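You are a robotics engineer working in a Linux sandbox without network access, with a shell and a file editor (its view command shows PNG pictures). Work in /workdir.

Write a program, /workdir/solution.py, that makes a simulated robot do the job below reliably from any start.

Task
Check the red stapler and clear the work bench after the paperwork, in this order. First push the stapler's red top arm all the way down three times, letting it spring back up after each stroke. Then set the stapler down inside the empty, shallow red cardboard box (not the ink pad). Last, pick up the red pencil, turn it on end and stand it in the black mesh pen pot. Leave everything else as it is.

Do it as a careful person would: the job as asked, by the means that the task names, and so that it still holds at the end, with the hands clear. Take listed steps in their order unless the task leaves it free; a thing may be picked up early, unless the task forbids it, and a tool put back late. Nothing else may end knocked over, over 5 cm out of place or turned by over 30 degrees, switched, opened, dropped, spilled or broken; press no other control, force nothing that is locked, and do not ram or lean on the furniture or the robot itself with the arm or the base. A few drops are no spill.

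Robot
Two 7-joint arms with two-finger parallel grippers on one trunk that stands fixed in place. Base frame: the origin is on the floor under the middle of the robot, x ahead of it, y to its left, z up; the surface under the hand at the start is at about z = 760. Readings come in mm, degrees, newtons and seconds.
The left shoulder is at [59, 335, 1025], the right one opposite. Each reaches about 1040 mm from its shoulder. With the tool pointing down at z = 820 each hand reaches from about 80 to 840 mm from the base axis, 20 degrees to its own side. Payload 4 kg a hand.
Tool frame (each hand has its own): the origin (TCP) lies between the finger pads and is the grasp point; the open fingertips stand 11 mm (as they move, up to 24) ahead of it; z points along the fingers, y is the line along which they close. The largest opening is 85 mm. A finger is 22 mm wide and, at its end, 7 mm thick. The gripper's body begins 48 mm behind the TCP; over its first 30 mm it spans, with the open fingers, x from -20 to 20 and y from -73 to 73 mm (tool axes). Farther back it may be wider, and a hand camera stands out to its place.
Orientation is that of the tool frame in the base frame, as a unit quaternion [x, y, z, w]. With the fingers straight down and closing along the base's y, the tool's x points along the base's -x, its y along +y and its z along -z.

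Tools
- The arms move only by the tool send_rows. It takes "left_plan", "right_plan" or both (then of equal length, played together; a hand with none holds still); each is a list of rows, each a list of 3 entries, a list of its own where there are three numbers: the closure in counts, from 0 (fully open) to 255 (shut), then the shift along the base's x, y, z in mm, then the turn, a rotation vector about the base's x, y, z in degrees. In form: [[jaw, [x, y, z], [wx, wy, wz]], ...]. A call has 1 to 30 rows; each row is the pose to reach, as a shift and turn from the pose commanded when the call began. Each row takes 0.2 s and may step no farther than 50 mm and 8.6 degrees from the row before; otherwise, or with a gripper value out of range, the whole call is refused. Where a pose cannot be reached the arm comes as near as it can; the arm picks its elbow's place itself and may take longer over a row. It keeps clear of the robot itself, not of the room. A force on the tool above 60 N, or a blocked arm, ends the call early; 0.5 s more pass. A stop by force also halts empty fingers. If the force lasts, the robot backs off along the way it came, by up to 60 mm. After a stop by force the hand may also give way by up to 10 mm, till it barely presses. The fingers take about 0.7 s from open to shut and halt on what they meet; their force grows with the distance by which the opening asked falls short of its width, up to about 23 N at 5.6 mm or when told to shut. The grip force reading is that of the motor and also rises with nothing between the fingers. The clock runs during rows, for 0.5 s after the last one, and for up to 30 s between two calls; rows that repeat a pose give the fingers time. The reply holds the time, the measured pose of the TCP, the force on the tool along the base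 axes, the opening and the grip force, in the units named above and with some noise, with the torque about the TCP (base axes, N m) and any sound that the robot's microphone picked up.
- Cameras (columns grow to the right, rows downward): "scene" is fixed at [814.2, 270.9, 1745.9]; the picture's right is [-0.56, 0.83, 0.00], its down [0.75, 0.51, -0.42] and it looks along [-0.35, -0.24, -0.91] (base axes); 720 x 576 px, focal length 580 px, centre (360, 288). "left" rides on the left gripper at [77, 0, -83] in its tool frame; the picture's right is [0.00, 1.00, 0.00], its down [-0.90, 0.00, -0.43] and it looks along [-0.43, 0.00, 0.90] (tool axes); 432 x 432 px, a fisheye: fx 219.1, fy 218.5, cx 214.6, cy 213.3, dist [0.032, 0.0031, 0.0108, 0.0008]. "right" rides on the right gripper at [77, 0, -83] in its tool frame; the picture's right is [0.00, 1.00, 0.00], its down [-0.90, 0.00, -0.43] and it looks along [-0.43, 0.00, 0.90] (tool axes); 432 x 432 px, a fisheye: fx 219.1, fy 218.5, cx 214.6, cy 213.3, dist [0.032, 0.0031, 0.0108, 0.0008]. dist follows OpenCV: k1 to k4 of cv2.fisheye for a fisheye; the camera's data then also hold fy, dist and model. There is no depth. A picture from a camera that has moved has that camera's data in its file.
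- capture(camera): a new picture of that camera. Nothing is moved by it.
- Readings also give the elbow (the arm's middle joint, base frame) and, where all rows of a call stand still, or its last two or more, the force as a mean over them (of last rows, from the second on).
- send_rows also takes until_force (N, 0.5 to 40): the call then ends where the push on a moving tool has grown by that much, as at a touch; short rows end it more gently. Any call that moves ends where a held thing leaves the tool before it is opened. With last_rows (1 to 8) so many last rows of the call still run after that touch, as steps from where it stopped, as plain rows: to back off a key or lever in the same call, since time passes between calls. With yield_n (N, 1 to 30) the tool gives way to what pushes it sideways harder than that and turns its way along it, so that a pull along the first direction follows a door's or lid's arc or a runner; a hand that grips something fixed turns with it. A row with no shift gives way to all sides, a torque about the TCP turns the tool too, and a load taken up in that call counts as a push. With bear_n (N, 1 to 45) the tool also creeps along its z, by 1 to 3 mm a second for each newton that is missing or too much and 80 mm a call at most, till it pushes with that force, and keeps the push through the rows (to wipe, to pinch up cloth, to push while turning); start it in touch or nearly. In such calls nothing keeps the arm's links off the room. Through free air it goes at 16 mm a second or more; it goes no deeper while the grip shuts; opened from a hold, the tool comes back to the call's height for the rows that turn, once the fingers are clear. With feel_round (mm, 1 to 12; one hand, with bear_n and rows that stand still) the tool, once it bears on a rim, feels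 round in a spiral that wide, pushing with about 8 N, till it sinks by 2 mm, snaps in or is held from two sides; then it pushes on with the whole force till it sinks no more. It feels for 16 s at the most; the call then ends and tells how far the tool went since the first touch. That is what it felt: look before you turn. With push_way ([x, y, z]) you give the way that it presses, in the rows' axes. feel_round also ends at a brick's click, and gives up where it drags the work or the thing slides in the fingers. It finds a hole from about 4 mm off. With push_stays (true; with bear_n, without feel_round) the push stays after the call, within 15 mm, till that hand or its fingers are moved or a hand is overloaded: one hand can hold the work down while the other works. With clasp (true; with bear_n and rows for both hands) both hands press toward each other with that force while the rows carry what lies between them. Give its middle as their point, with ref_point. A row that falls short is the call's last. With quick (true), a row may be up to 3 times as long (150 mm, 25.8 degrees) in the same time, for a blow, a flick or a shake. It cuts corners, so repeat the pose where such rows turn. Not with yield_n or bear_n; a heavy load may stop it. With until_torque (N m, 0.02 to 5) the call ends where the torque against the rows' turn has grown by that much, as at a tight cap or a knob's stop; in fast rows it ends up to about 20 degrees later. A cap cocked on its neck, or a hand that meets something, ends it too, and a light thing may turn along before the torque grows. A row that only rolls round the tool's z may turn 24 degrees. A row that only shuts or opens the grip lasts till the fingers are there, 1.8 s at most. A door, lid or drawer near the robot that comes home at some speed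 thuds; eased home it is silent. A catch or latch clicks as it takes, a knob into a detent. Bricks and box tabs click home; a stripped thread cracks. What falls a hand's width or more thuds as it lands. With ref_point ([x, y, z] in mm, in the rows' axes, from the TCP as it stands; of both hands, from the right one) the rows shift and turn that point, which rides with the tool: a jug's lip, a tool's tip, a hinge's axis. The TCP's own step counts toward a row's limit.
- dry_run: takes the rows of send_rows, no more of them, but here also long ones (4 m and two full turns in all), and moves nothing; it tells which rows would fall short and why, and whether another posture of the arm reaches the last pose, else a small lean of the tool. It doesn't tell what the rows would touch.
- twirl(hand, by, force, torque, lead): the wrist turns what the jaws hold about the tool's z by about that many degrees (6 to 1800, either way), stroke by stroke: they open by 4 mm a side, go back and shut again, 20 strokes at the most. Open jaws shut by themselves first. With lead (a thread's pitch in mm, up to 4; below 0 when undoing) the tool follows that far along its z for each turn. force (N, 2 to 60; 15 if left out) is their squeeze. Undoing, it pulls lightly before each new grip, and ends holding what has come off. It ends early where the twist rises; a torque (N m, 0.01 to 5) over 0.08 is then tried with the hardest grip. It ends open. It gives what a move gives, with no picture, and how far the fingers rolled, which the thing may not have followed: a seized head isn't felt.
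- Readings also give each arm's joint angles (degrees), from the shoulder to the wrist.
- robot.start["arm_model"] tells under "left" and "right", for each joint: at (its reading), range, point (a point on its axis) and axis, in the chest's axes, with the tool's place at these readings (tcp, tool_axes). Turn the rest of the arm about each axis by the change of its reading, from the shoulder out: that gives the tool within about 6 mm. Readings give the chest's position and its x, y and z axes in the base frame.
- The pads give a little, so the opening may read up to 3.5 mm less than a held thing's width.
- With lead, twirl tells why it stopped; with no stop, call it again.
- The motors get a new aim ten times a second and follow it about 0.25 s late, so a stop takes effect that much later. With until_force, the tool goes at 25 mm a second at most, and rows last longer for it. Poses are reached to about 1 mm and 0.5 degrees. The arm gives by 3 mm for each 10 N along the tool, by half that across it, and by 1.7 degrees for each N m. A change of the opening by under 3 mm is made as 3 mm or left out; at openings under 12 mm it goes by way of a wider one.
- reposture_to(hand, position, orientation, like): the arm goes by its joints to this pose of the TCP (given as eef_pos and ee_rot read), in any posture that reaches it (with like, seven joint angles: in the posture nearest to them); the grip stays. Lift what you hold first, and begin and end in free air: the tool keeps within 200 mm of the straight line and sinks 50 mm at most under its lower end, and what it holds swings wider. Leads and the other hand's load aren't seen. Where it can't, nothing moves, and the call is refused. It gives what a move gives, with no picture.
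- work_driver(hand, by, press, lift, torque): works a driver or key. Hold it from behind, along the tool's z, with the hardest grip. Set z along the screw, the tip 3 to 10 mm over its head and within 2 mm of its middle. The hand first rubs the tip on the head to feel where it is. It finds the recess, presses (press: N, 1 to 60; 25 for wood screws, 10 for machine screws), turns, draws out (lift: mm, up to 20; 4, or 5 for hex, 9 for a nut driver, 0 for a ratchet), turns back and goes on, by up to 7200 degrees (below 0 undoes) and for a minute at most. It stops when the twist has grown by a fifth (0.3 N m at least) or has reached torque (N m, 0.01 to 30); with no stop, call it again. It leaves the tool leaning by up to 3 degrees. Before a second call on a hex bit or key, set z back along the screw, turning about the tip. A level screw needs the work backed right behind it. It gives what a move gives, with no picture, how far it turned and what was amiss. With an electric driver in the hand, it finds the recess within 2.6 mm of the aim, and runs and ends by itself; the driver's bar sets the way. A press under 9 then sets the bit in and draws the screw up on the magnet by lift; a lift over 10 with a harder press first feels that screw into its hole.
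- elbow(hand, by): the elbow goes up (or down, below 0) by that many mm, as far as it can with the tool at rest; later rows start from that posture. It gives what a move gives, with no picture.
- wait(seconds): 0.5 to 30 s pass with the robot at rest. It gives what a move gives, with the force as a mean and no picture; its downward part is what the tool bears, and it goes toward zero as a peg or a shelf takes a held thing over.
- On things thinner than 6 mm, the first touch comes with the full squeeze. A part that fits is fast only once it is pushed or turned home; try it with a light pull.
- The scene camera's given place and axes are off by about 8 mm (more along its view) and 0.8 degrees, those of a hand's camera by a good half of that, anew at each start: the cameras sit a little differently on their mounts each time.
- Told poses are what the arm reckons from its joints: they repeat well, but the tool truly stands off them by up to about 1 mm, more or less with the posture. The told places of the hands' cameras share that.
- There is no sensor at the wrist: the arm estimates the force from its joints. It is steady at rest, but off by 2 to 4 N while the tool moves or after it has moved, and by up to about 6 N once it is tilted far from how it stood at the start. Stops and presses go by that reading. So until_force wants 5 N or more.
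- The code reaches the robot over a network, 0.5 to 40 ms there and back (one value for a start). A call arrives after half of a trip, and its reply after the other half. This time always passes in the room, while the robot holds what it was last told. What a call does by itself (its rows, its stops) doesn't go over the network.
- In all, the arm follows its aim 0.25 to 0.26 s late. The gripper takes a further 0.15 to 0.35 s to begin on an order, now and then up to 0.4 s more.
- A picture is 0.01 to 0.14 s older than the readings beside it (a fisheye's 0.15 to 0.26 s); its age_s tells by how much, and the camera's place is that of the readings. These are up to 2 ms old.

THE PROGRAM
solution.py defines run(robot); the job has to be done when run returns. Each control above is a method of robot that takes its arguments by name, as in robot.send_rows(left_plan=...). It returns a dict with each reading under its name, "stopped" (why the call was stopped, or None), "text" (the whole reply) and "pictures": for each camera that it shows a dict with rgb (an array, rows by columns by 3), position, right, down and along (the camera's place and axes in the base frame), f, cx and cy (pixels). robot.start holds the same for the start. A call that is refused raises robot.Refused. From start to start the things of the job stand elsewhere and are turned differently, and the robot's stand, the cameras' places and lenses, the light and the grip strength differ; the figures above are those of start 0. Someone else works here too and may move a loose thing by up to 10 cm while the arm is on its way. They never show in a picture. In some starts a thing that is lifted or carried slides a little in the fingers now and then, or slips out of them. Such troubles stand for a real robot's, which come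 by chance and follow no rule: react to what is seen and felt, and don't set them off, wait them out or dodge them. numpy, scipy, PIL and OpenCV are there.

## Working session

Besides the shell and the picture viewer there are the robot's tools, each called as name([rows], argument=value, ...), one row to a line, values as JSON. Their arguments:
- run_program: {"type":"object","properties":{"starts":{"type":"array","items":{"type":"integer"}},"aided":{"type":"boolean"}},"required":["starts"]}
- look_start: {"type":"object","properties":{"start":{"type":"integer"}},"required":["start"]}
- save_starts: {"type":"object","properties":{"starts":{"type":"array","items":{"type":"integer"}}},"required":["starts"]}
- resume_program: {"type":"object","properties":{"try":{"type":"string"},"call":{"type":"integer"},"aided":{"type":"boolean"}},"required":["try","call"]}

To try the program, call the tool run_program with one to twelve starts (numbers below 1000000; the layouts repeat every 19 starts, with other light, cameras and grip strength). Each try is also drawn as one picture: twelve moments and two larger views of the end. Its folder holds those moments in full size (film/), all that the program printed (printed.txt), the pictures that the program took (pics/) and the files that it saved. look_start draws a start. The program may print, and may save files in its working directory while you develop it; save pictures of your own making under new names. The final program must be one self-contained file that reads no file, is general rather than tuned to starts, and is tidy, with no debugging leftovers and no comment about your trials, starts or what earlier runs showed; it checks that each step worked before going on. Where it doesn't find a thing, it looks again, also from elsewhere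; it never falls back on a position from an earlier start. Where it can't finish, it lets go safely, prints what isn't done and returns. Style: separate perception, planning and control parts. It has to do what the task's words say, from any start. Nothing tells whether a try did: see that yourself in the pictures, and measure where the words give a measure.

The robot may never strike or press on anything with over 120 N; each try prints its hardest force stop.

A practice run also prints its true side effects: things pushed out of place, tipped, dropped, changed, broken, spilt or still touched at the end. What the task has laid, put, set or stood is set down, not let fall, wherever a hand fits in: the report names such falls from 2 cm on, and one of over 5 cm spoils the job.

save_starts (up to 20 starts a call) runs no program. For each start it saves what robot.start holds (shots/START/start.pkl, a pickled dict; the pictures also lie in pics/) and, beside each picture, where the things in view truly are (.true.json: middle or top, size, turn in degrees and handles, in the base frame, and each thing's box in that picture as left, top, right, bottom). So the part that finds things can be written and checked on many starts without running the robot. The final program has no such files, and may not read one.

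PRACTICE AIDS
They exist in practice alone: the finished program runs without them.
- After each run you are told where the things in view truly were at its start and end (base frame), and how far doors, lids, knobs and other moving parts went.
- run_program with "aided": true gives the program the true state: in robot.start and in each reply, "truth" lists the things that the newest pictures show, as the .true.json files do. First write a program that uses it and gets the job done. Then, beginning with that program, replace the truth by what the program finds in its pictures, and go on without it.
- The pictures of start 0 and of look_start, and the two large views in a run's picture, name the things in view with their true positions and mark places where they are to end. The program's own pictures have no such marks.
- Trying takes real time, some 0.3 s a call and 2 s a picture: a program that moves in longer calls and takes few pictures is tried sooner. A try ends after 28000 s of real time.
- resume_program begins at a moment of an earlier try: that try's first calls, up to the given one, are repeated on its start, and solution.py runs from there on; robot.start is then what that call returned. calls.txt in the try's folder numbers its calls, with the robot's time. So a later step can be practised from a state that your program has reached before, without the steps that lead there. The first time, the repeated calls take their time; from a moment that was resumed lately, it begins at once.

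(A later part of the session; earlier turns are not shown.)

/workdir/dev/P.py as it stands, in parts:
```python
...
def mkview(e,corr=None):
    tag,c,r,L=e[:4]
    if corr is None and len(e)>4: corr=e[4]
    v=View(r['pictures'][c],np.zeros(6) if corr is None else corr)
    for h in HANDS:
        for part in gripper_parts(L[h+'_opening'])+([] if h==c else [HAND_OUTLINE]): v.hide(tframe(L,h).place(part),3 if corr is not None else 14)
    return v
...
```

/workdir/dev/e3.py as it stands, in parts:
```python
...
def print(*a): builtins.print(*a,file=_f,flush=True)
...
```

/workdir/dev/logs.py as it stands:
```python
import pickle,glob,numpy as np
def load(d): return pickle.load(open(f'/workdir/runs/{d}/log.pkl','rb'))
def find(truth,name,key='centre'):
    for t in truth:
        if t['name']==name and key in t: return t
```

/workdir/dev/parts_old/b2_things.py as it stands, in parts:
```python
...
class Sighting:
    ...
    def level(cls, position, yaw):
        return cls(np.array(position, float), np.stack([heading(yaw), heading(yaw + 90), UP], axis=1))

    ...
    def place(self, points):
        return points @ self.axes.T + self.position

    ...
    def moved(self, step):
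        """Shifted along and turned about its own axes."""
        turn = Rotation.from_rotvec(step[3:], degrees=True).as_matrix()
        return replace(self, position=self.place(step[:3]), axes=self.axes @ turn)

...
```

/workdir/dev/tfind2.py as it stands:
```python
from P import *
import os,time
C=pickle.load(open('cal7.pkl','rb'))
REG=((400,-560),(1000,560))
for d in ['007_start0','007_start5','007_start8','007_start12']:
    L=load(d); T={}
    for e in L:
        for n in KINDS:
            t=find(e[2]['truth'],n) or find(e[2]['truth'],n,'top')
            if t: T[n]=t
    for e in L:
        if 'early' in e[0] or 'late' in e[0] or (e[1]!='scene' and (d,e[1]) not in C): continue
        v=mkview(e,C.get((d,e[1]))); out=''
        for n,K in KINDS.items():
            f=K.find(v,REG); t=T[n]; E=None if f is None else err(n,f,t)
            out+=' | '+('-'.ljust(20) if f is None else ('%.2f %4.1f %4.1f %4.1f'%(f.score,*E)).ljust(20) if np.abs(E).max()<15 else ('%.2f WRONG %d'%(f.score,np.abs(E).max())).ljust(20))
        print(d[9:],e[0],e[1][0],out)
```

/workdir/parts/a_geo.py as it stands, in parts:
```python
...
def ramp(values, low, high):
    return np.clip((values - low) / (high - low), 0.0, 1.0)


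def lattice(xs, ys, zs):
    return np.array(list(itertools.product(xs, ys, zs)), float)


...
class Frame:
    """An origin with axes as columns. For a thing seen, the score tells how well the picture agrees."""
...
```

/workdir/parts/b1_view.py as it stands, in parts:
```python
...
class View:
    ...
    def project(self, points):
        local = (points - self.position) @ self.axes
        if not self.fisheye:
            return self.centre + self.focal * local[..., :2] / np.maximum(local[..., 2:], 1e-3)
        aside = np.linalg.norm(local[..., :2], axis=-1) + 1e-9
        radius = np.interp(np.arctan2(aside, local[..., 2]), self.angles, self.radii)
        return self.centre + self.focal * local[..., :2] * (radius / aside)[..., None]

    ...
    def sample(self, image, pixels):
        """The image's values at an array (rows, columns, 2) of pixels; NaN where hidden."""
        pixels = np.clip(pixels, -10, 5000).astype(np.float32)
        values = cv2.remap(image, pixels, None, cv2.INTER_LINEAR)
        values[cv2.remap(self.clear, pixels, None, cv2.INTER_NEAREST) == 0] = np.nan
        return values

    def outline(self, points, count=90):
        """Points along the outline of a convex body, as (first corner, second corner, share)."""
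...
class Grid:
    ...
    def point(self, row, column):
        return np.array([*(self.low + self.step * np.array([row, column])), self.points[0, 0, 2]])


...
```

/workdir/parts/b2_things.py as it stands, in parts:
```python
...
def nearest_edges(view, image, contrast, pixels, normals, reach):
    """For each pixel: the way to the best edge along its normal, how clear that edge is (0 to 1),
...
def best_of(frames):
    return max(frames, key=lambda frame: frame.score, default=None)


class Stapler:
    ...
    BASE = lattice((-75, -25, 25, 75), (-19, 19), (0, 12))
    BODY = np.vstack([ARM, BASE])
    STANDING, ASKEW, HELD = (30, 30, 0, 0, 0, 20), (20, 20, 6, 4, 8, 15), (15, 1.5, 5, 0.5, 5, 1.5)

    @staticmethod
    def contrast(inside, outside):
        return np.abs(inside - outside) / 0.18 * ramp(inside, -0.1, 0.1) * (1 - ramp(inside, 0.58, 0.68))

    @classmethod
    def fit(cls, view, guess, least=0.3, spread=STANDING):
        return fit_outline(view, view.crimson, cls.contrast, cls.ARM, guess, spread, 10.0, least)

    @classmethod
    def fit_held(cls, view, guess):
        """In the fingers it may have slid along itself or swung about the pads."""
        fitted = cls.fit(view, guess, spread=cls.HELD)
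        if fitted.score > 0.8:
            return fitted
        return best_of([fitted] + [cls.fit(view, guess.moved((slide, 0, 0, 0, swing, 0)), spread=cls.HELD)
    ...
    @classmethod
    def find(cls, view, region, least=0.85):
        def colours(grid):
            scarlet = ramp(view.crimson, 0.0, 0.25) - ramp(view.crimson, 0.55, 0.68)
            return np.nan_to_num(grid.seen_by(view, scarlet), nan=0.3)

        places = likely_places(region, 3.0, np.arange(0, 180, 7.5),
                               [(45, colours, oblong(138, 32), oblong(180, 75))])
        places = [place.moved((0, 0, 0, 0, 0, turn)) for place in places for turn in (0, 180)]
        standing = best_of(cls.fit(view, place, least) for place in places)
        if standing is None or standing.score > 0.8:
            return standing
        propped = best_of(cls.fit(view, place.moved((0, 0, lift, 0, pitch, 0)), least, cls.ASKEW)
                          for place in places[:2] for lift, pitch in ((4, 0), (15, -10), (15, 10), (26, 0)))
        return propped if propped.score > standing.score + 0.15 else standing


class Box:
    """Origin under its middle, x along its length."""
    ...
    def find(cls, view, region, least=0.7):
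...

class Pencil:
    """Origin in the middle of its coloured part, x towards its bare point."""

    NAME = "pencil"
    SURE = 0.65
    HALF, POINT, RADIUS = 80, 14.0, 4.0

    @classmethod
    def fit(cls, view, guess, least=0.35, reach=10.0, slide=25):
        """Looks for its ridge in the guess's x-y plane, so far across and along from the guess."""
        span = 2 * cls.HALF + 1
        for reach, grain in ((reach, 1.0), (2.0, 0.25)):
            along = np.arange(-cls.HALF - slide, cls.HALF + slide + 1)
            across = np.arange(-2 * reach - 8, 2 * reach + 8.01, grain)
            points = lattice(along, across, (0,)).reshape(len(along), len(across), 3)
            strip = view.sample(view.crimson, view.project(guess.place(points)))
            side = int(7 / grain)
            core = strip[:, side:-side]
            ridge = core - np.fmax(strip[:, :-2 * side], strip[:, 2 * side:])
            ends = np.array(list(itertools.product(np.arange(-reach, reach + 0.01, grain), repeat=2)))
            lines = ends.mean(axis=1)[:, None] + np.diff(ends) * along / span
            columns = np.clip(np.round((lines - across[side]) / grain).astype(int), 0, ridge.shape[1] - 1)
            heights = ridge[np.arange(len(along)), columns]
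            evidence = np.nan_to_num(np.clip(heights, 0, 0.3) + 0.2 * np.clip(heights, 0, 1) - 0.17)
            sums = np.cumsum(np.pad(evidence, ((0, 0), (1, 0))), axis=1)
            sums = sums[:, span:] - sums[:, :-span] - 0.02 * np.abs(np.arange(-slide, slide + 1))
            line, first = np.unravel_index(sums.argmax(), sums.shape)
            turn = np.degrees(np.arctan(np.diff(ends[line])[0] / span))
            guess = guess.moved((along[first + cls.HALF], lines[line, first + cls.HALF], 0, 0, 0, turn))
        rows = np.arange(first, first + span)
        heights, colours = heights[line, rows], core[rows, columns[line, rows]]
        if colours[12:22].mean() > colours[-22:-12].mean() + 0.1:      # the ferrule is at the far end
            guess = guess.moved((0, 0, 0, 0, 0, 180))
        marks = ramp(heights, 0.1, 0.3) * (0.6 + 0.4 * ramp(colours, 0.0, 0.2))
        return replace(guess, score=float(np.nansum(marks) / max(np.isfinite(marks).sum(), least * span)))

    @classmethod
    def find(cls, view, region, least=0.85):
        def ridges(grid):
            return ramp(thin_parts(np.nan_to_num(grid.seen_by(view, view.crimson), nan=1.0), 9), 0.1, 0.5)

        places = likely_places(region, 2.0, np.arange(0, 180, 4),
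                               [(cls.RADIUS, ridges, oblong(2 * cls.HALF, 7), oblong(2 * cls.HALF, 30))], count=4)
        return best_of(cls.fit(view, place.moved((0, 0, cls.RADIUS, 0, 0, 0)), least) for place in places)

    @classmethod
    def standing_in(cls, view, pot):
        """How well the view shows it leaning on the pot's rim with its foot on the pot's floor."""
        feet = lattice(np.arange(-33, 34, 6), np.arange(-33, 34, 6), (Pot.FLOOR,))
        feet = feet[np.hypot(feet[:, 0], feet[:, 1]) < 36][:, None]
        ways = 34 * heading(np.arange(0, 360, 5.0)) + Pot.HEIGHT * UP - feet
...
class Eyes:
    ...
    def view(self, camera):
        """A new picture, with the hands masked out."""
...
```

View /workdir/dev/m.png

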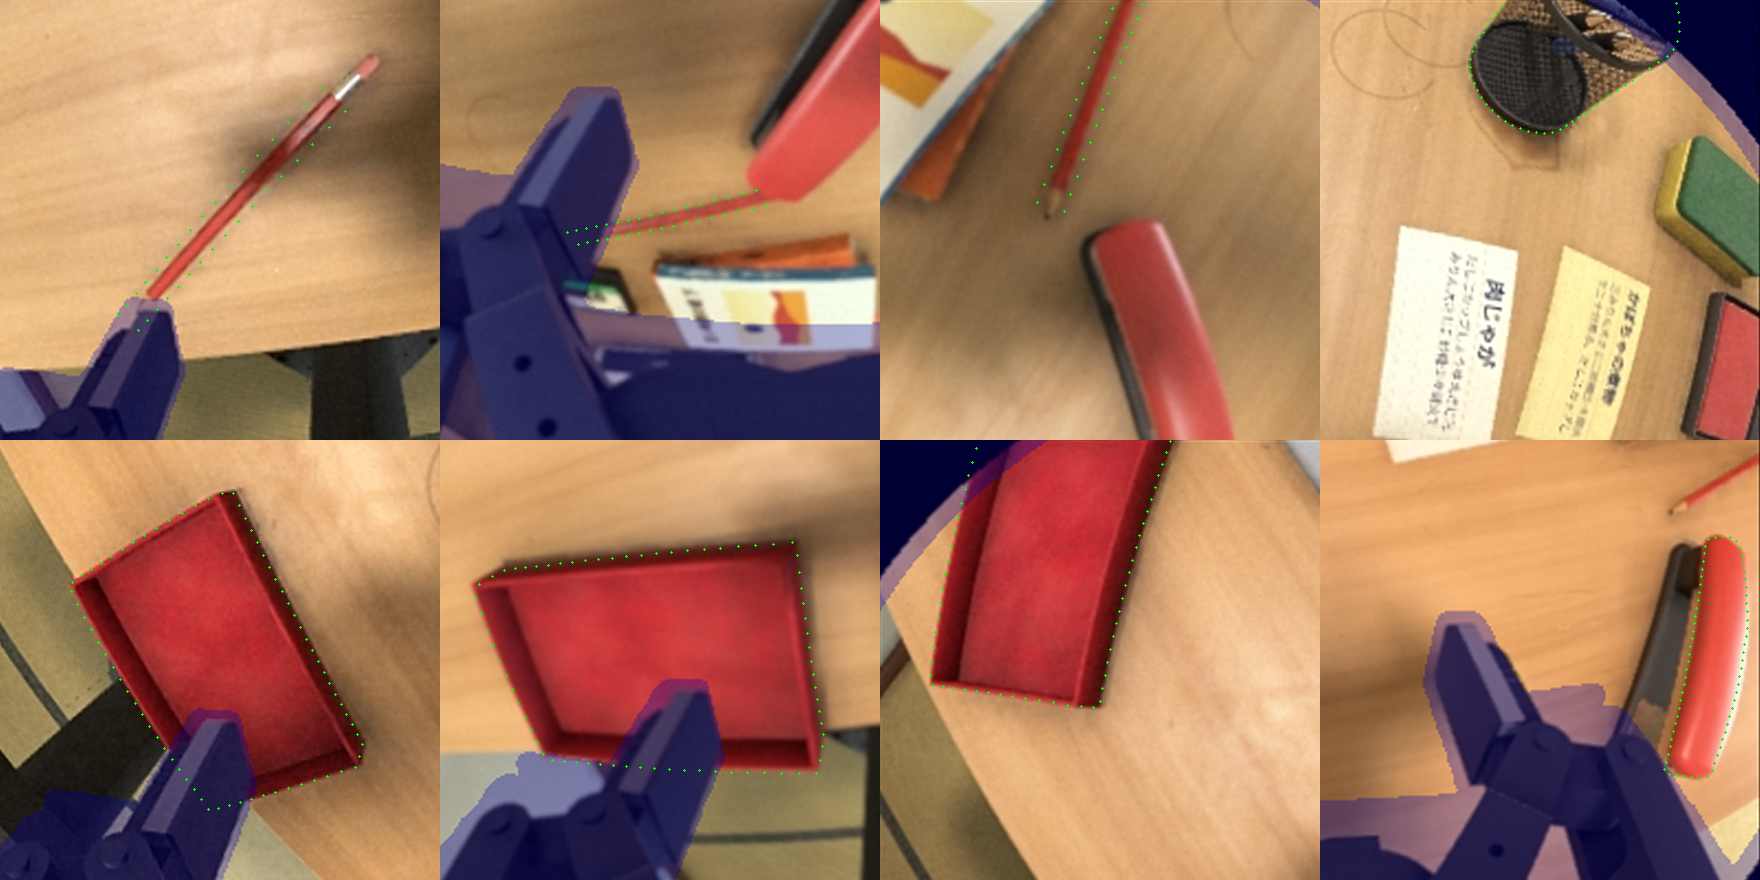

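```bash
cd /workdir && python - <<'EOF'
s=open('parts/b2_things.py').read()
a=s.index('class Pencil:'); b=s.index('    @classmethod\n    def find(cls, view, region, least=0.85):\n        def ridges')
s=s[:a]+'''class Pencil:
    """Origin in the middle of its coloured part, x towards its bare point."""

    NAME = "pencil"
    SURE = 0.65
    HALF, POINT, RADIUS = 80, 14.0, 4.0
    FERRULE = (np.abs(np.arange(2 * HALF + 1) - 17) <= 7).astype(float)    # mm by mm from the eraser

    @classmethod
    def best_line(cls, view, guess, reach, grain, slide):
        """The line of the guess's x-y plane that runs along a crimson ridge, with the ridge's
        height and colour at each mm of it."""
        along = np.arange(-cls.HALF - slide, cls.HALF + slide + 1)
        across = np.arange(-2 * reach - 8, 2 * reach + 8.01, grain)
        points = lattice(along, across, (0,)).reshape(len(along), len(across), 3)
        strip = view.sample(view.crimson, view.project(guess.place(points)))
        side = int(7 / grain)
        colours = strip[:, side:-side]
        heights = colours - np.fmax(strip[:, :-2 * side], strip[:, 2 * side:])
        ends = np.array(list(itertools.product(np.arange(-reach, reach + 0.01, grain), repeat=2)))
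        middles, slopes = ends.mean(axis=1), (ends[:, 1] - ends[:, 0]) / (2 * cls.HALF)
        columns = np.round((middles[:, None] + slopes[:, None] * along - across[side]) / grain).astype(int)
        rows = np.arange(len(along))
        best = np.nan_to_num(np.clip(heights, 0, 1))[rows, columns].sum(axis=1).argmax()
        line = guess.moved((0, middles[best], 0, 0, 0, np.degrees(np.arctan(slopes[best]))))
        return line, heights[rows, columns[best]], colours[rows, columns[best]]

    @classmethod
    def fit(cls, view, guess, least=0.35, reach=10.0, slide=25):
        """Looks for it in the guess's x-y plane, so far across and along from the guess."""
        line = cls.best_line(view, guess, reach, 1.0, slide)[0]
        line, heights, colours = cls.best_line(view, line, 2.0, 0.25, slide)
        ridge, red = ramp(heights, 0.1, 0.3), ramp(colours, 0.0, 0.25)
        shifts = np.arange(-slide, slide + 1)
        matches = np.array([np.correlate(np.nan_to_num(ridge - 0.5), 1 - ferrule)
                            - np.correlate(np.nan_to_num(red - 0.5), ferrule) - 0.05 * np.abs(shifts) - doubt
                            for ferrule, doubt in ((cls.FERRULE, 0.0), (cls.FERRULE[::-1], 1.5))])
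        flipped, first = np.unravel_index(matches.argmax(), matches.shape)
        marks = (ridge * (0.6 + 0.4 * red))[first:first + len(cls.FERRULE)]
        score = np.nansum(marks) / max(np.isfinite(marks).sum(), least * len(marks))
        return replace(line.moved((shifts[first], 0, 0, 0, 0, 180 * flipped)), score=float(score))

'''+s[b:]
s=s.replace('''        standing = best_of(cls.fit(view, place, least) for place in places)
        if standing is None or standing.score > 0.8:
''','''        standing = best_of(cls.fit(view, place, least) for place in places)
        if standing is None or standing.score > 0.75 or not askew:
''').replace('''    def find(cls, view, region, least=0.85):
        def colours(grid):
            scarlet''','''    def find(cls, view, region, least=0.85, askew=False):
        """With askew, it may also rest on the box's wall."""
        def colours(grid):
            scarlet''')
open('parts/b2_things.py','w').write(s)
EOF
cd dev && python tfind2.py | cut -d'|' -f1,4 | awk '{gsub(/  +/," "); printf "%s;%s",$0,(NR%3?" ":"\n")}'; cat > t10.py <<'EOF'
from P import *
C=pickle.load(open('cal7.pkl','rb')); data=[]
for d in ['007_start0','007_start5','007_start8','007_start12']:
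    for e in load(d):
        t=find(e[2]['truth'],'red card box')
        if not t or (d,e[1]) not in C or e[0] not in('c0','c1','c2','c3','c4'): continue
        v=mkview(e,C[d,e[1]]); f=Frame.level([*t['centre'][:2],760],t['yaw']+90)
        if Box.fit(v,f,.4).score>.6: data.append((v,f))
print(len(data)); p=np.array([85,56,85,56,26.])
def body(p): return np.vstack([lattice((-p[0],p[0]),(-p[1],p[1]),(0,)),lattice((-p[2],p[2]),(-p[3],p[3]),(p[4],))])
for R in(8,6,4,4,3):
    J=[];m=[]
    for v,f in data:
        W=f.place(body(p)); a,b,sh=v.outline(W); px=v.project(W[a]*(1-sh)+W[b]*sh); tg=v.project(W[a]*(.99-sh)+W[b]*(sh+.01))-px
        nm=tg[:,::-1]*[1,-1]/np.linalg.norm(tg,axis=1,keepdims=True); nm*=np.sign(((px-px.mean(0))*nm).sum())
        ms,tr,sn=nearest_edges(v,v.crimson,Box.contrast,px,nm,R); ok=tr>.9
        def P(q): W=f.place(body(q)); return v.project(W[a]*(1-sh)+W[b]*sh)
        J.append(np.stack([((P(p+.1*e)-px)*nm).sum(1)*10 for e in np.eye(5)],1)[ok]); m.append(ms[ok])
    J=np.vstack(J); m=np.concatenate(m); p+=np.linalg.lstsq(J,m,rcond=None)[0]; print(p,np.abs(m).mean())
EOF
python t10.py
```

```text
0 c0 r | 0.96 0.1 1.0 0.4 ; 0 c1 r | 0.86 1.1 0.6 0.7 ; 0 c2 r | 0.41 WRONG 25 ;
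0 c3 r | 0.96 0.9 1.1 0.4 ; 0 c4 r | 0.99 WRONG 179 ; 0 c0 l | 0.95 -5.1 0.6 0.1 ;
0 c1 l | 0.95 -0.9 1.0 0.2 ; 0 c2 l | 0.31 WRONG 344 ; 0 c3 l | 0.92 -1.3 1.5 0.0 ;
0 c4 l | 0.93 -2.7 0.9 0.1 ; 0 parked s | 0.95 13.2 -7.2 0.3 ; 5 c0 r | 0.95 -1.5 -0.4 0.1 ;
5 c1 r | 0.86 -0.1 -0.4 -0.1 ; 5 c2 r | 0.87 -0.3 0.5 -0.3 ; 5 c3 r | 0.88 0.1 -0.4 0.2 ;
5 c4 r | 0.86 -1.9 0.7 -0.2 ; 5 parked s | 0.79 -13.3 4.9 0.1 ; 8 c0 r | 0.87 -9.5 -1.1 0.8 ;
8 c1 r | 0.94 -2.6 -0.2 0.5 ; 8 c2 r | 0.95 -3.8 -0.4 -0.3 ; 8 c3 r | 0.88 -0.7 -0.0 0.6 ;
8 c4 r | 0.48 -2.7 -1.1 1.3 ; 8 c0 l | 0.43 WRONG 484 ; 8 c1 l | - ;
8 c2 l | 0.81 -3.6 0.5 0.6 ; 8 c3 l | 0.27 WRONG 116 ; 8 c4 l | - ;
8 parked s | 0.94 -8.6 -4.8 0.5 ; 12 c0 r | 0.96 -0.8 0.9 0.9 ; 12 c1 r | 0.94 -1.8 0.9 1.1 ;
12 c2 r | 0.40 WRONG 178 ; 12 c3 r | 0.95 -1.7 0.7 0.8 ; 12 c4 r | 0.95 -1.8 0.9 1.1 ;
12 c0 l | 0.48 WRONG 328 ; 12 c1 l | 0.35 WRONG 505 ; 12 c2 l | 0.92 -1.4 -0.6 0.5 ;
12 c3 l | 0.92 -1.4 -0.9 0.7 ; 12 c4 l | 0.93 WRONG 179 ; 12 parked s | 0.93 WRONG 19 ;
19
[84.22 53.94 84.81 55.79 24.96] 1.1381263327721889
[84.21 53.52 85.01 56.34 24.35] 0.7446211762628978
[84.19 53.18 85.21 56.74 23.89] 0.6747121376272289
[84.2  53.14 85.2  56.77 23.86] 0.6673790392987593
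[84.19 53.14 85.12 56.99 23.99] 0.5615755869109895
```

```bash
cd /workdir && ls -la . parts dev && cat dev/build.sh && cat parts/a_geo.py
```

```text
.:
total 56
drwxr-xr-x  8 agent agent  4096 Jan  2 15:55 .
drwxr-xr-x 22 root  root   4096 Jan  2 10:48 ..
drwxr-xr-x  3 agent agent  4096 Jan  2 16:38 dev
drwxr-xr-x  2 agent agent  4096 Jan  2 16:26 parts
drwxr-xr-x  2 agent agent  4096 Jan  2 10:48 pics
drwxr-xr-x 17 agent agent  4096 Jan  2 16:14 runs
drwxr-xr-x 21 agent agent  4096 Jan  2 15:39 shots
-rw-r--r--  1 agent agent 23054 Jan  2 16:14 solution.py
drwxr-xr-x  3 agent agent  4096 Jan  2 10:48 start0

dev:
total 20040
drwxr-xr-x 3 agent agent    4096 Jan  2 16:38 .
drwxr-xr-x 8 agent agent    4096 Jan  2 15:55 ..
-rw-r--r-- 1 agent agent    2262 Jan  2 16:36 P.py
-rwxr-xr-x 1 agent agent     230 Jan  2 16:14 build.sh
-rw-r--r-- 1 agent agent    1746 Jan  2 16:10 cal.pkl
-rw-r--r-- 1 agent agent     766 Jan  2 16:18 cal7.pkl
-rw-r--r-- 1 agent agent    1676 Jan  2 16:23 col.py
-rw-r--r-- 1 agent agent    1612 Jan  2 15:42 e1.py
-rw-r--r-- 1 agent agent    2812 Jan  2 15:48 e2.py
-rw-r--r-- 1 agent agent    7406 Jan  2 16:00 e3.py
-rw-r--r-- 1 agent agent    1066 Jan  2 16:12 e4.py
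-rw-r--r-- 1 agent agent    3412 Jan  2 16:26 fitshape.py
-rw-r--r-- 1 agent agent    1949 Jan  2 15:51 kin.py
-rw-r--r-- 1 agent agent    2011 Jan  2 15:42 lib.py
-rw-r--r-- 1 agent agent     209 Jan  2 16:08 logs.py
-rw-r--r-- 1 agent agent 1780540 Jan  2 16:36 m.png
-rw-r--r-- 1 agent agent 3994694 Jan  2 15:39 m0.png
-rw-r--r-- 1 agent agent 3709259 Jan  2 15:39 m12.png
-rw-r--r-- 1 agent agent  705449 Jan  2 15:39 m18.png
-rw-r--r-- 1 agent agent 3778918 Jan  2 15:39 m6.png
-rw-r--r-- 1 agent agent     546 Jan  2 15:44 mont.py
drwxr-xr-x 2 agent agent    4096 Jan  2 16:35 parts_old
-rw-r--r-- 1 agent agent    1239 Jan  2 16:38 t10.py
-rw-r--r-- 1 agent agent     788 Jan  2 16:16 t2.py
-rw-r--r-- 1 agent agent     333 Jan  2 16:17 t3.py
-rw-r--r-- 1 agent agent     673 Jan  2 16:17 t4.py
-rw-r--r-- 1 agent agent     595 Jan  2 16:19 t5.py
-rw-r--r-- 1 agent agent     590 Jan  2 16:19 t6.py
-rw-r--r-- 1 agent agent     711 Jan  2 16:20 t7.py
-rw-r--r-- 1 agent agent     873 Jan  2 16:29 t8.py
-rw-r--r-- 1 agent agent     419 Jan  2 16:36 t9.py
-rw-r--r-- 1 agent agent     911 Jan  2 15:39 tab.py
-rw-r--r-- 1 agent agent    1133 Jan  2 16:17 tcal.py
-rw-r--r-- 1 agent agent     646 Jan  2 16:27 tfind.py
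-rw-r--r-- 1 agent agent     802 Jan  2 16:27 tfind2.py
-rw-r--r-- 1 agent agent 2015057 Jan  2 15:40 z_pencil.png
-rw-r--r-- 1 agent agent 2315981 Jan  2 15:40 z_pot.png
-rw-r--r-- 1 agent agent 2076350 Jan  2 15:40 z_stapler.png
-rw-r--r-- 1 agent agent    1079 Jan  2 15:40 zoom.py

parts:
total 64
drwxr-xr-x 2 agent agent  4096 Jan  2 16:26 .
drwxr-xr-x 8 agent agent  4096 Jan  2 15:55 ..
-rw-r--r-- 1 agent agent  5926 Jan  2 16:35 a_geo.py
-rw-r--r-- 1 agent agent  8965 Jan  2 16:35 b1_view.py
-rw-r--r-- 1 agent agent 16716 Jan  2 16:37 b2_things.py
-rw-r--r-- 1 agent agent  8738 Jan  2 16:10 c_plan.py
-rw-r--r-- 1 agent agent  2630 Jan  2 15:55 d_ctrl.py
#!/bin/bash
# usage: build.sh extra files...
cd /workdir; cat parts/[a-d]*.py "$@" > solution.py && python -c "import runpy; runpy.run_path('solution.py')['run']; print('ok')" && (python -m pyflakes solution.py 2>/dev/null; true)
"""Test the stapler with three strokes, set it in the card box, stand the pencil in the pen pot.

The file has five parts: geometry, perception (pictures to places), planning (places to
routes), control (routes to motion) and the job, which joins them and checks every step.
Lengths are in mm, angles in degrees, forces in newtons, places in the robot's base frame.
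"""
import itertools
from dataclasses import dataclass, replace

import cv2
import numpy as np
from scipy import optimize
from scipy.spatial.transform import Rotation

# ======================================================================================
# Geometry
# ======================================================================================

BENCH_Z = 760.0
WORK_AREA = ((400.0, -560.0), (1000.0, 560.0))
UP = np.array([0.0, 0.0, 1.0])
HANDS = ("left", "right")
SIDE = {"left": 1.0, "right": -1.0}
CAMERA_IN_TOOL = np.array([77.0, 0.0, -83.0])


def other_hand(hand):
    return HANDS[1 - HANDS.index(hand)]


def heading(yaw):
    """Level unit vector(s) for an angle from the base's x."""
    a = np.radians(yaw)
    return np.stack([np.cos(a), np.sin(a), np.zeros_like(a)], axis=-1)


def bearing(vector):
    return float(np.degrees(np.arctan2(vector[1], vector[0])))


def wrap(angle, period=360.0):
    return (angle + period / 2) % period - period / 2


def ramp(values, low, high):
    return np.clip((values - low) / (high - low), 0.0, 1.0)


def lattice(xs, ys, zs):
    return np.array(list(itertools.product(xs, ys, zs)), float)


def tool_axes(yaw, tilt):
    """Tool axes as columns. At tilt 0 the fingers point down and the camera's side faces
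    yaw; a positive tilt swings the fingers towards that side. The jaws close level."""
    ahead = heading(yaw)
    c, s = np.cos(np.radians(tilt))[..., None], np.sin(np.radians(tilt))[..., None]
    x, z = c * ahead + s * UP, s * ahead - c * UP
    return np.stack([x, np.cross(z, x), z], axis=-1)


def tilt_for(upward):
    """The tilt at which a direction riding with the tool points up."""
    return float(np.degrees(np.arctan2(upward[0], -upward[2])))


def pose_of(position, yaw, tilt=0.0):
    """A hand's pose is the array [x, y, z, yaw, tilt]."""
    return np.array([*position, yaw, tilt], float)


def pose_with(point, in_tool, yaw, tilt=0.0):
    """The pose that puts a point riding with the tool at a point of the base frame."""
    return pose_of(point - tool_axes(yaw, tilt) @ in_tool, yaw, tilt)


def raised(pose, by):
    return pose + np.array([0.0, 0.0, by, 0.0, 0.0])


def pose_gap(first, second):
    """Level distance and angle between two poses."""
    way = second - first
    return float(np.hypot(*way[:2])), float(np.hypot(wrap(way[3]), way[4]))


def row_count(way, step, turn):
    return int(max(1, np.ceil(np.linalg.norm(way[:3]) / step), np.ceil(np.hypot(*way[3:]) / turn)))


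@dataclass(frozen=True)
class Frame:
    """An origin with axes as columns. For a thing seen, the score tells how well the picture agrees."""
    position: np.ndarray
    axes: np.ndarray
    score: float = 0.0

    @classmethod
    def level(cls, position, yaw):
        return cls(np.array(position, float), np.stack([heading(yaw), heading(yaw + 90), UP], axis=1))

    @classmethod
    def of_pose(cls, pose):
        return cls(pose[:3], tool_axes(pose[3], pose[4]))

    @property
    def yaw(self):
        return bearing(self.axes[:, 0])

    def place(self, points):
        return points @ self.axes.T + self.position

    def local(self, points):
        return (points - self.position) @ self.axes

    def holding(self, other):
        """The other frame as it is seen from this one."""
        return replace(other, position=self.local(other.position), axes=self.axes.T @ other.axes)

    def carrying(self, held):
        """The inverse of holding."""
        return replace(held, position=self.place(held.position), axes=self.axes @ held.axes)

    def moved(self, step):
        """Shifted along and turned about its own axes."""
        step = np.array(step, float)
        turn = Rotation.from_rotvec(step[3:], degrees=True).as_matrix()
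        return replace(self, position=self.place(step[:3]), axes=self.axes @ turn)

    def distance(self, other):
        return float(np.linalg.norm((self.position - other.position)[:2]))

    def near(self, other, distance, angle=180.0):
        return self.distance(other) <= distance and abs(wrap(self.yaw - other.yaw)) <= angle


# Outline of a hand in its tool frame, without the fingers.
HAND_OUTLINE = np.vstack([
    lattice((-20, 20), (-73, -36, 0, 36, 73), (-48, -78)),     # palm and knuckles
    lattice((-38, 38), (-38, 0, 38), (-85, -130)),             # body
    lattice((-66,), (-18, 18), (-85, -135)),                   # block opposite the camera
    lattice((60, 95), (-20, 20), (-80, -110)),                 # camera
    lattice((92,), (-50, 0, 50), (-145, -180)),                # housing above the camera
    lattice((-48, 48), (-48, 48), (-200, -260, -330)),         # wrist
])
FINGER_OUTLINE = lattice((-11, 11), (-45, 0, 45), (18,))


def finger_reach(opening):
    """How far the fingertips stand ahead of the TCP."""
    return 24.0 - 13.0 * (opening / 85.0) ** 2.3


def gripper_parts(opening):
    """Convex pieces of a gripper in its tool frame."""
    tip, gap = finger_reach(opening), opening / 2
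    parts = [np.vstack([lattice((-20, 20), (-36, 36), (-50,)), lattice((-38, 38), (-40, 40), (-85,))])]
    for side in (-1, 1):
        pad = lattice((-11, 11), (gap, gap + 9), (tip - 2, tip - 40))
        inner = np.vstack([lattice((-19, 19), (gap + 2, gap + 22), (tip - 40,)),
                           lattice((-19, 19), (7, 22), (-80,))])
        outer = np.vstack([lattice((-14, 14), (gap + 8, gap + 28), (tip - 42,)),
                           lattice((-14, 14), (30, 72), (-62, -90))])
        parts += [part * [1, side, 1] for part in (pad, inner, outer)]
    return parts
```

```bash
cd /workdir && cat parts/b1_view.py
```

```text
# ======================================================================================
# Perception
# ======================================================================================

WOOD = (1.0, 0.77, 0.55)


def balanced(rgb):
    """The colour planes, scaled so that the bench's wood has the colour WOOD."""
    planes = cv2.split(cv2.GaussianBlur(np.asarray(rgb, np.float32), (0, 0), 0.6))
    red, green, blue = planes
    hue = (green - blue) / (np.abs(red - blue) + 8)
    wood = (hue > 0.25) & (hue < 0.68) & (red - blue > 0.2 * red) & (red > 70)
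    if wood.mean() < 0.02:
        return [plane / 200 for plane in planes]
    level = np.median(red[wood])
    return [plane * np.float32(share / level / np.median(plane[wood] / red[wood]))
            for plane, share in zip(planes, WOOD)]


class View:
    """A picture with its camera. The correction is a shift and a turn in the camera's axes."""

    def __init__(self, picture, correction=np.zeros(6)):
        self.picture = picture
        self.fisheye = picture.get("model") == "fisheye"
        self.focal = np.array([picture["f"], picture.get("fy", picture["f"])], float)
        self.centre = np.array([picture["cx"], picture["cy"]], float)
        if self.fisheye:
            self.angles = np.linspace(0.0, 1.75, 400)
            powers = self.angles[:, None] ** np.array([2, 4, 6, 8])
            self.radii = self.angles * (1 + powers @ np.asarray(picture["dist"], float))
        self.set_correction(correction)

        red, green, blue = balanced(picture["rgb"])
        scale = np.maximum(red, blue) + 0.06
        self.brightness = np.log(red + 0.08)
        self.crimson = np.minimum(red - 4 * green + 3 * blue, 1.5 * (red - blue)) / scale
        self.blackness = ramp(np.minimum(1 - (red - blue) / (1 - WOOD[2]), 1.6 * (1 - red)), 0.3, 0.8)
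        self.woodiness = (np.hypot(green / scale - WOOD[1], blue / scale - WOOD[2]) < 0.17).astype(np.float32)
        self.clear = np.ones(red.shape, np.uint8)
        if self.fisheye:
            rows, columns = np.indices(self.clear.shape)
            self.clear[np.hypot(columns - self.centre[0], rows - self.centre[1]) > 1.16 * self.focal[0]] = 0

    def set_correction(self, correction):
        told = np.array([self.picture[key] for key in ("right", "down", "along")], float).T
        self.position = np.array(self.picture["position"], float) + told @ correction[:3]
        self.axes = told @ Rotation.from_rotvec(correction[3:], degrees=True).as_matrix()

    def project(self, points):
        local = (points - self.position) @ self.axes
        if not self.fisheye:
            return self.centre + self.focal * local[..., :2] / np.maximum(local[..., 2:], 1e-3)
        aside = np.linalg.norm(local[..., :2], axis=-1) + 1e-9
        radius = np.interp(np.arctan2(aside, local[..., 2]), self.angles, self.radii)
        return self.centre + self.focal * local[..., :2] * (radius / aside)[..., None]

    def rays(self, pixels):
        flat = (pixels - self.centre) / self.focal
        radius = np.linalg.norm(flat, axis=-1, keepdims=True) + 1e-9
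        angle = np.interp(radius, self.radii, self.angles) if self.fisheye else np.arctan(radius)
        return np.concatenate([flat / radius * np.sin(angle), np.cos(angle)], axis=-1) @ self.axes.T

    def on_level(self, pixels, height):
        rays = self.rays(pixels)
        return self.position + rays * (height - self.position[2]) / rays[..., 2:]

    def mm_per_pixel(self, point):
        return np.linalg.norm(point - self.position) / self.focal[0]

    def sample(self, image, pixels):
        """The image's values at an array (rows, columns, 2) of pixels; NaN where hidden."""
        pixels = np.clip(pixels, -10, 5000).astype(np.float32)
        values = cv2.remap(image, pixels, None, cv2.INTER_LINEAR)
        values[cv2.remap(self.clear, pixels, None, cv2.INTER_NEAREST) == 0] = np.nan
        return values

    def outline(self, points, count=90):
        """Points along the outline of a convex body, as (first corner, second corner, share)."""
        offsets = points - self.position
        units = offsets / np.linalg.norm(offsets, axis=1, keepdims=True)
        frame = np.linalg.svd(units.mean(axis=0)[None])[2]
        depth = np.maximum(np.abs(offsets @ frame[0]), 1e-3)
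        flat = (offsets @ frame[1:].T / depth[:, None]).astype(np.float32)
        first = cv2.convexHull(flat, returnPoints=False)[:, 0]
        second = np.roll(first, -1)
        ends = np.concatenate([[0], np.cumsum(np.linalg.norm(units[second] - units[first], axis=1))])
        spots = (np.arange(count) + 0.5) / count * ends[-1]
        edge = np.searchsorted(ends, spots) - 1
        return first[edge], second[edge], ((spots - ends[edge]) / np.diff(ends)[edge])[:, None]

    def hide(self, points, margin=3):
        """Mark what lies behind a convex body as unseen."""
        if ((points - self.position) @ self.axes[:, 2]).max() < 0:
            return
        first, second, share = self.outline(points)
        rim = self.project(points[first] * (1 - share) + points[second] * share)
        rim = np.clip(rim, -3000, 3000).round().astype(np.int32)
        cv2.fillPoly(self.clear, [rim], 0)
        cv2.polylines(self.clear, [rim], True, 0, 2 * margin)


class Grid:
    """A level grid of points; rows run along the base's x and columns along its y."""

    def __init__(self, low, high, step, height):
        self.low, self.step = np.array(low[:2], float), step
        xs, ys = (np.arange(a, b, step) for a, b in zip(low[:2], high[:2]))
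        self.points = np.stack(np.meshgrid(xs, ys, [height], indexing="ij"), axis=-1)[:, :, 0]

    def seen_by(self, view, image):
        """The image laid out on the grid; NaN where it is hidden or seen too flatly."""
        values = view.sample(image, view.project(self.points))
        offsets = view.position - self.points
        values[offsets[..., 2] < 0.35 * np.linalg.norm(offsets, axis=-1)] = np.nan
        return values

    def point(self, row, column):
        return np.array([*(self.low + self.step * np.array([row, column])), self.points[0, 0, 2]])


def matched_pixels(first, second):
    """Pixels of two views that show the same marks on the bench."""
    middle = (first.position + second.position) / 2
    grid = Grid(middle - 330, middle + 330, 1.0, BENCH_Z)
    maps = [grid.seen_by(view, view.brightness) for view in (first, second)]
    half, search = 13, 22
    size = 2 * half + 9
    usable = cv2.erode(np.isfinite(maps[0] + maps[1]).astype(np.uint8), np.ones((size, size), np.uint8))
    border = half + search + 1
    usable = np.pad(usable[border:-border, border:-border], border)
    maps = [np.nan_to_num(m, nan=0.0) for m in maps]
    maps = [cv2.GaussianBlur(m, (0, 0), 1.0) - cv2.GaussianBlur(m, (0, 0), 8.0) for m in maps]
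    corners = cv2.goodFeaturesToTrack(maps[0], 250, 0.002, 9, mask=usable, blockSize=9)
    pairs = []
    for column, row in [] if corners is None else corners[:, 0].astype(int):
        patch = maps[0][row - half:row + half + 1, column - half:column + half + 1]
        wide = half + search
        fits = cv2.matchTemplate(maps[1][row - wide:row + wide + 1, column - wide:column + wide + 1],
                                 patch, cv2.TM_CCOEFF_NORMED)
        i, j = np.unravel_index(fits.argmax(), fits.shape)
        if fits[i, j] > 0.75 and 0 < i < 2 * search and 0 < j < 2 * search:
            shift = (i - search + peak_offset(*fits[i - 1:i + 2, j]),
                     j - search + peak_offset(*fits[i, j - 1:j + 2]))
            pairs.append([first.project(grid.point(row, column)),
                          second.project(grid.point(row + shift[0], column + shift[1]))])
    return np.array(pairs).reshape(-1, 2, 2)


def peak_offset(before, peak, after):
    return np.clip(0.5 * (after - before) / np.maximum(2 * peak - before - after, 1e-6), -0.5, 0.5)


def calibrate(views):
    """How a hand's camera sits on its mount, from marks on the bench seen in several views.
    Gives the correction and the number of marks that agree with it."""
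    matches = [(a, b, matched_pixels(a, b)) for a, b in itertools.combinations(views, 2)]

    def gaps(values):
        for view in views:
            view.set_correction(values[:6])
        parts = []
        for a, b, pixels in matches:
            gap = a.on_level(pixels[:, 0], BENCH_Z + values[6]) - b.on_level(pixels[:, 1], BENCH_Z + values[6])
            parts.append(gap[:, :2])
        return np.concatenate(parts)

    spread = np.array([4.0, 4.0, 4.0, 0.45, 0.45, 0.45, 1.0])
    values = np.zeros(7)
    for tolerance in (30.0, 12.0, 6.0, 3.0, 1.5, 1.0, 0.7, 0.7):
        weights = 1 / (1 + (gaps(values) ** 2).sum(axis=1, keepdims=True) / tolerance ** 2)
        values = optimize.least_squares(
            lambda v: np.concatenate([(gaps(v) * weights).ravel() / 2, v / spread]), values).x
    return values[:6], int((np.linalg.norm(gaps(values), axis=1) < 1.5).sum())
```

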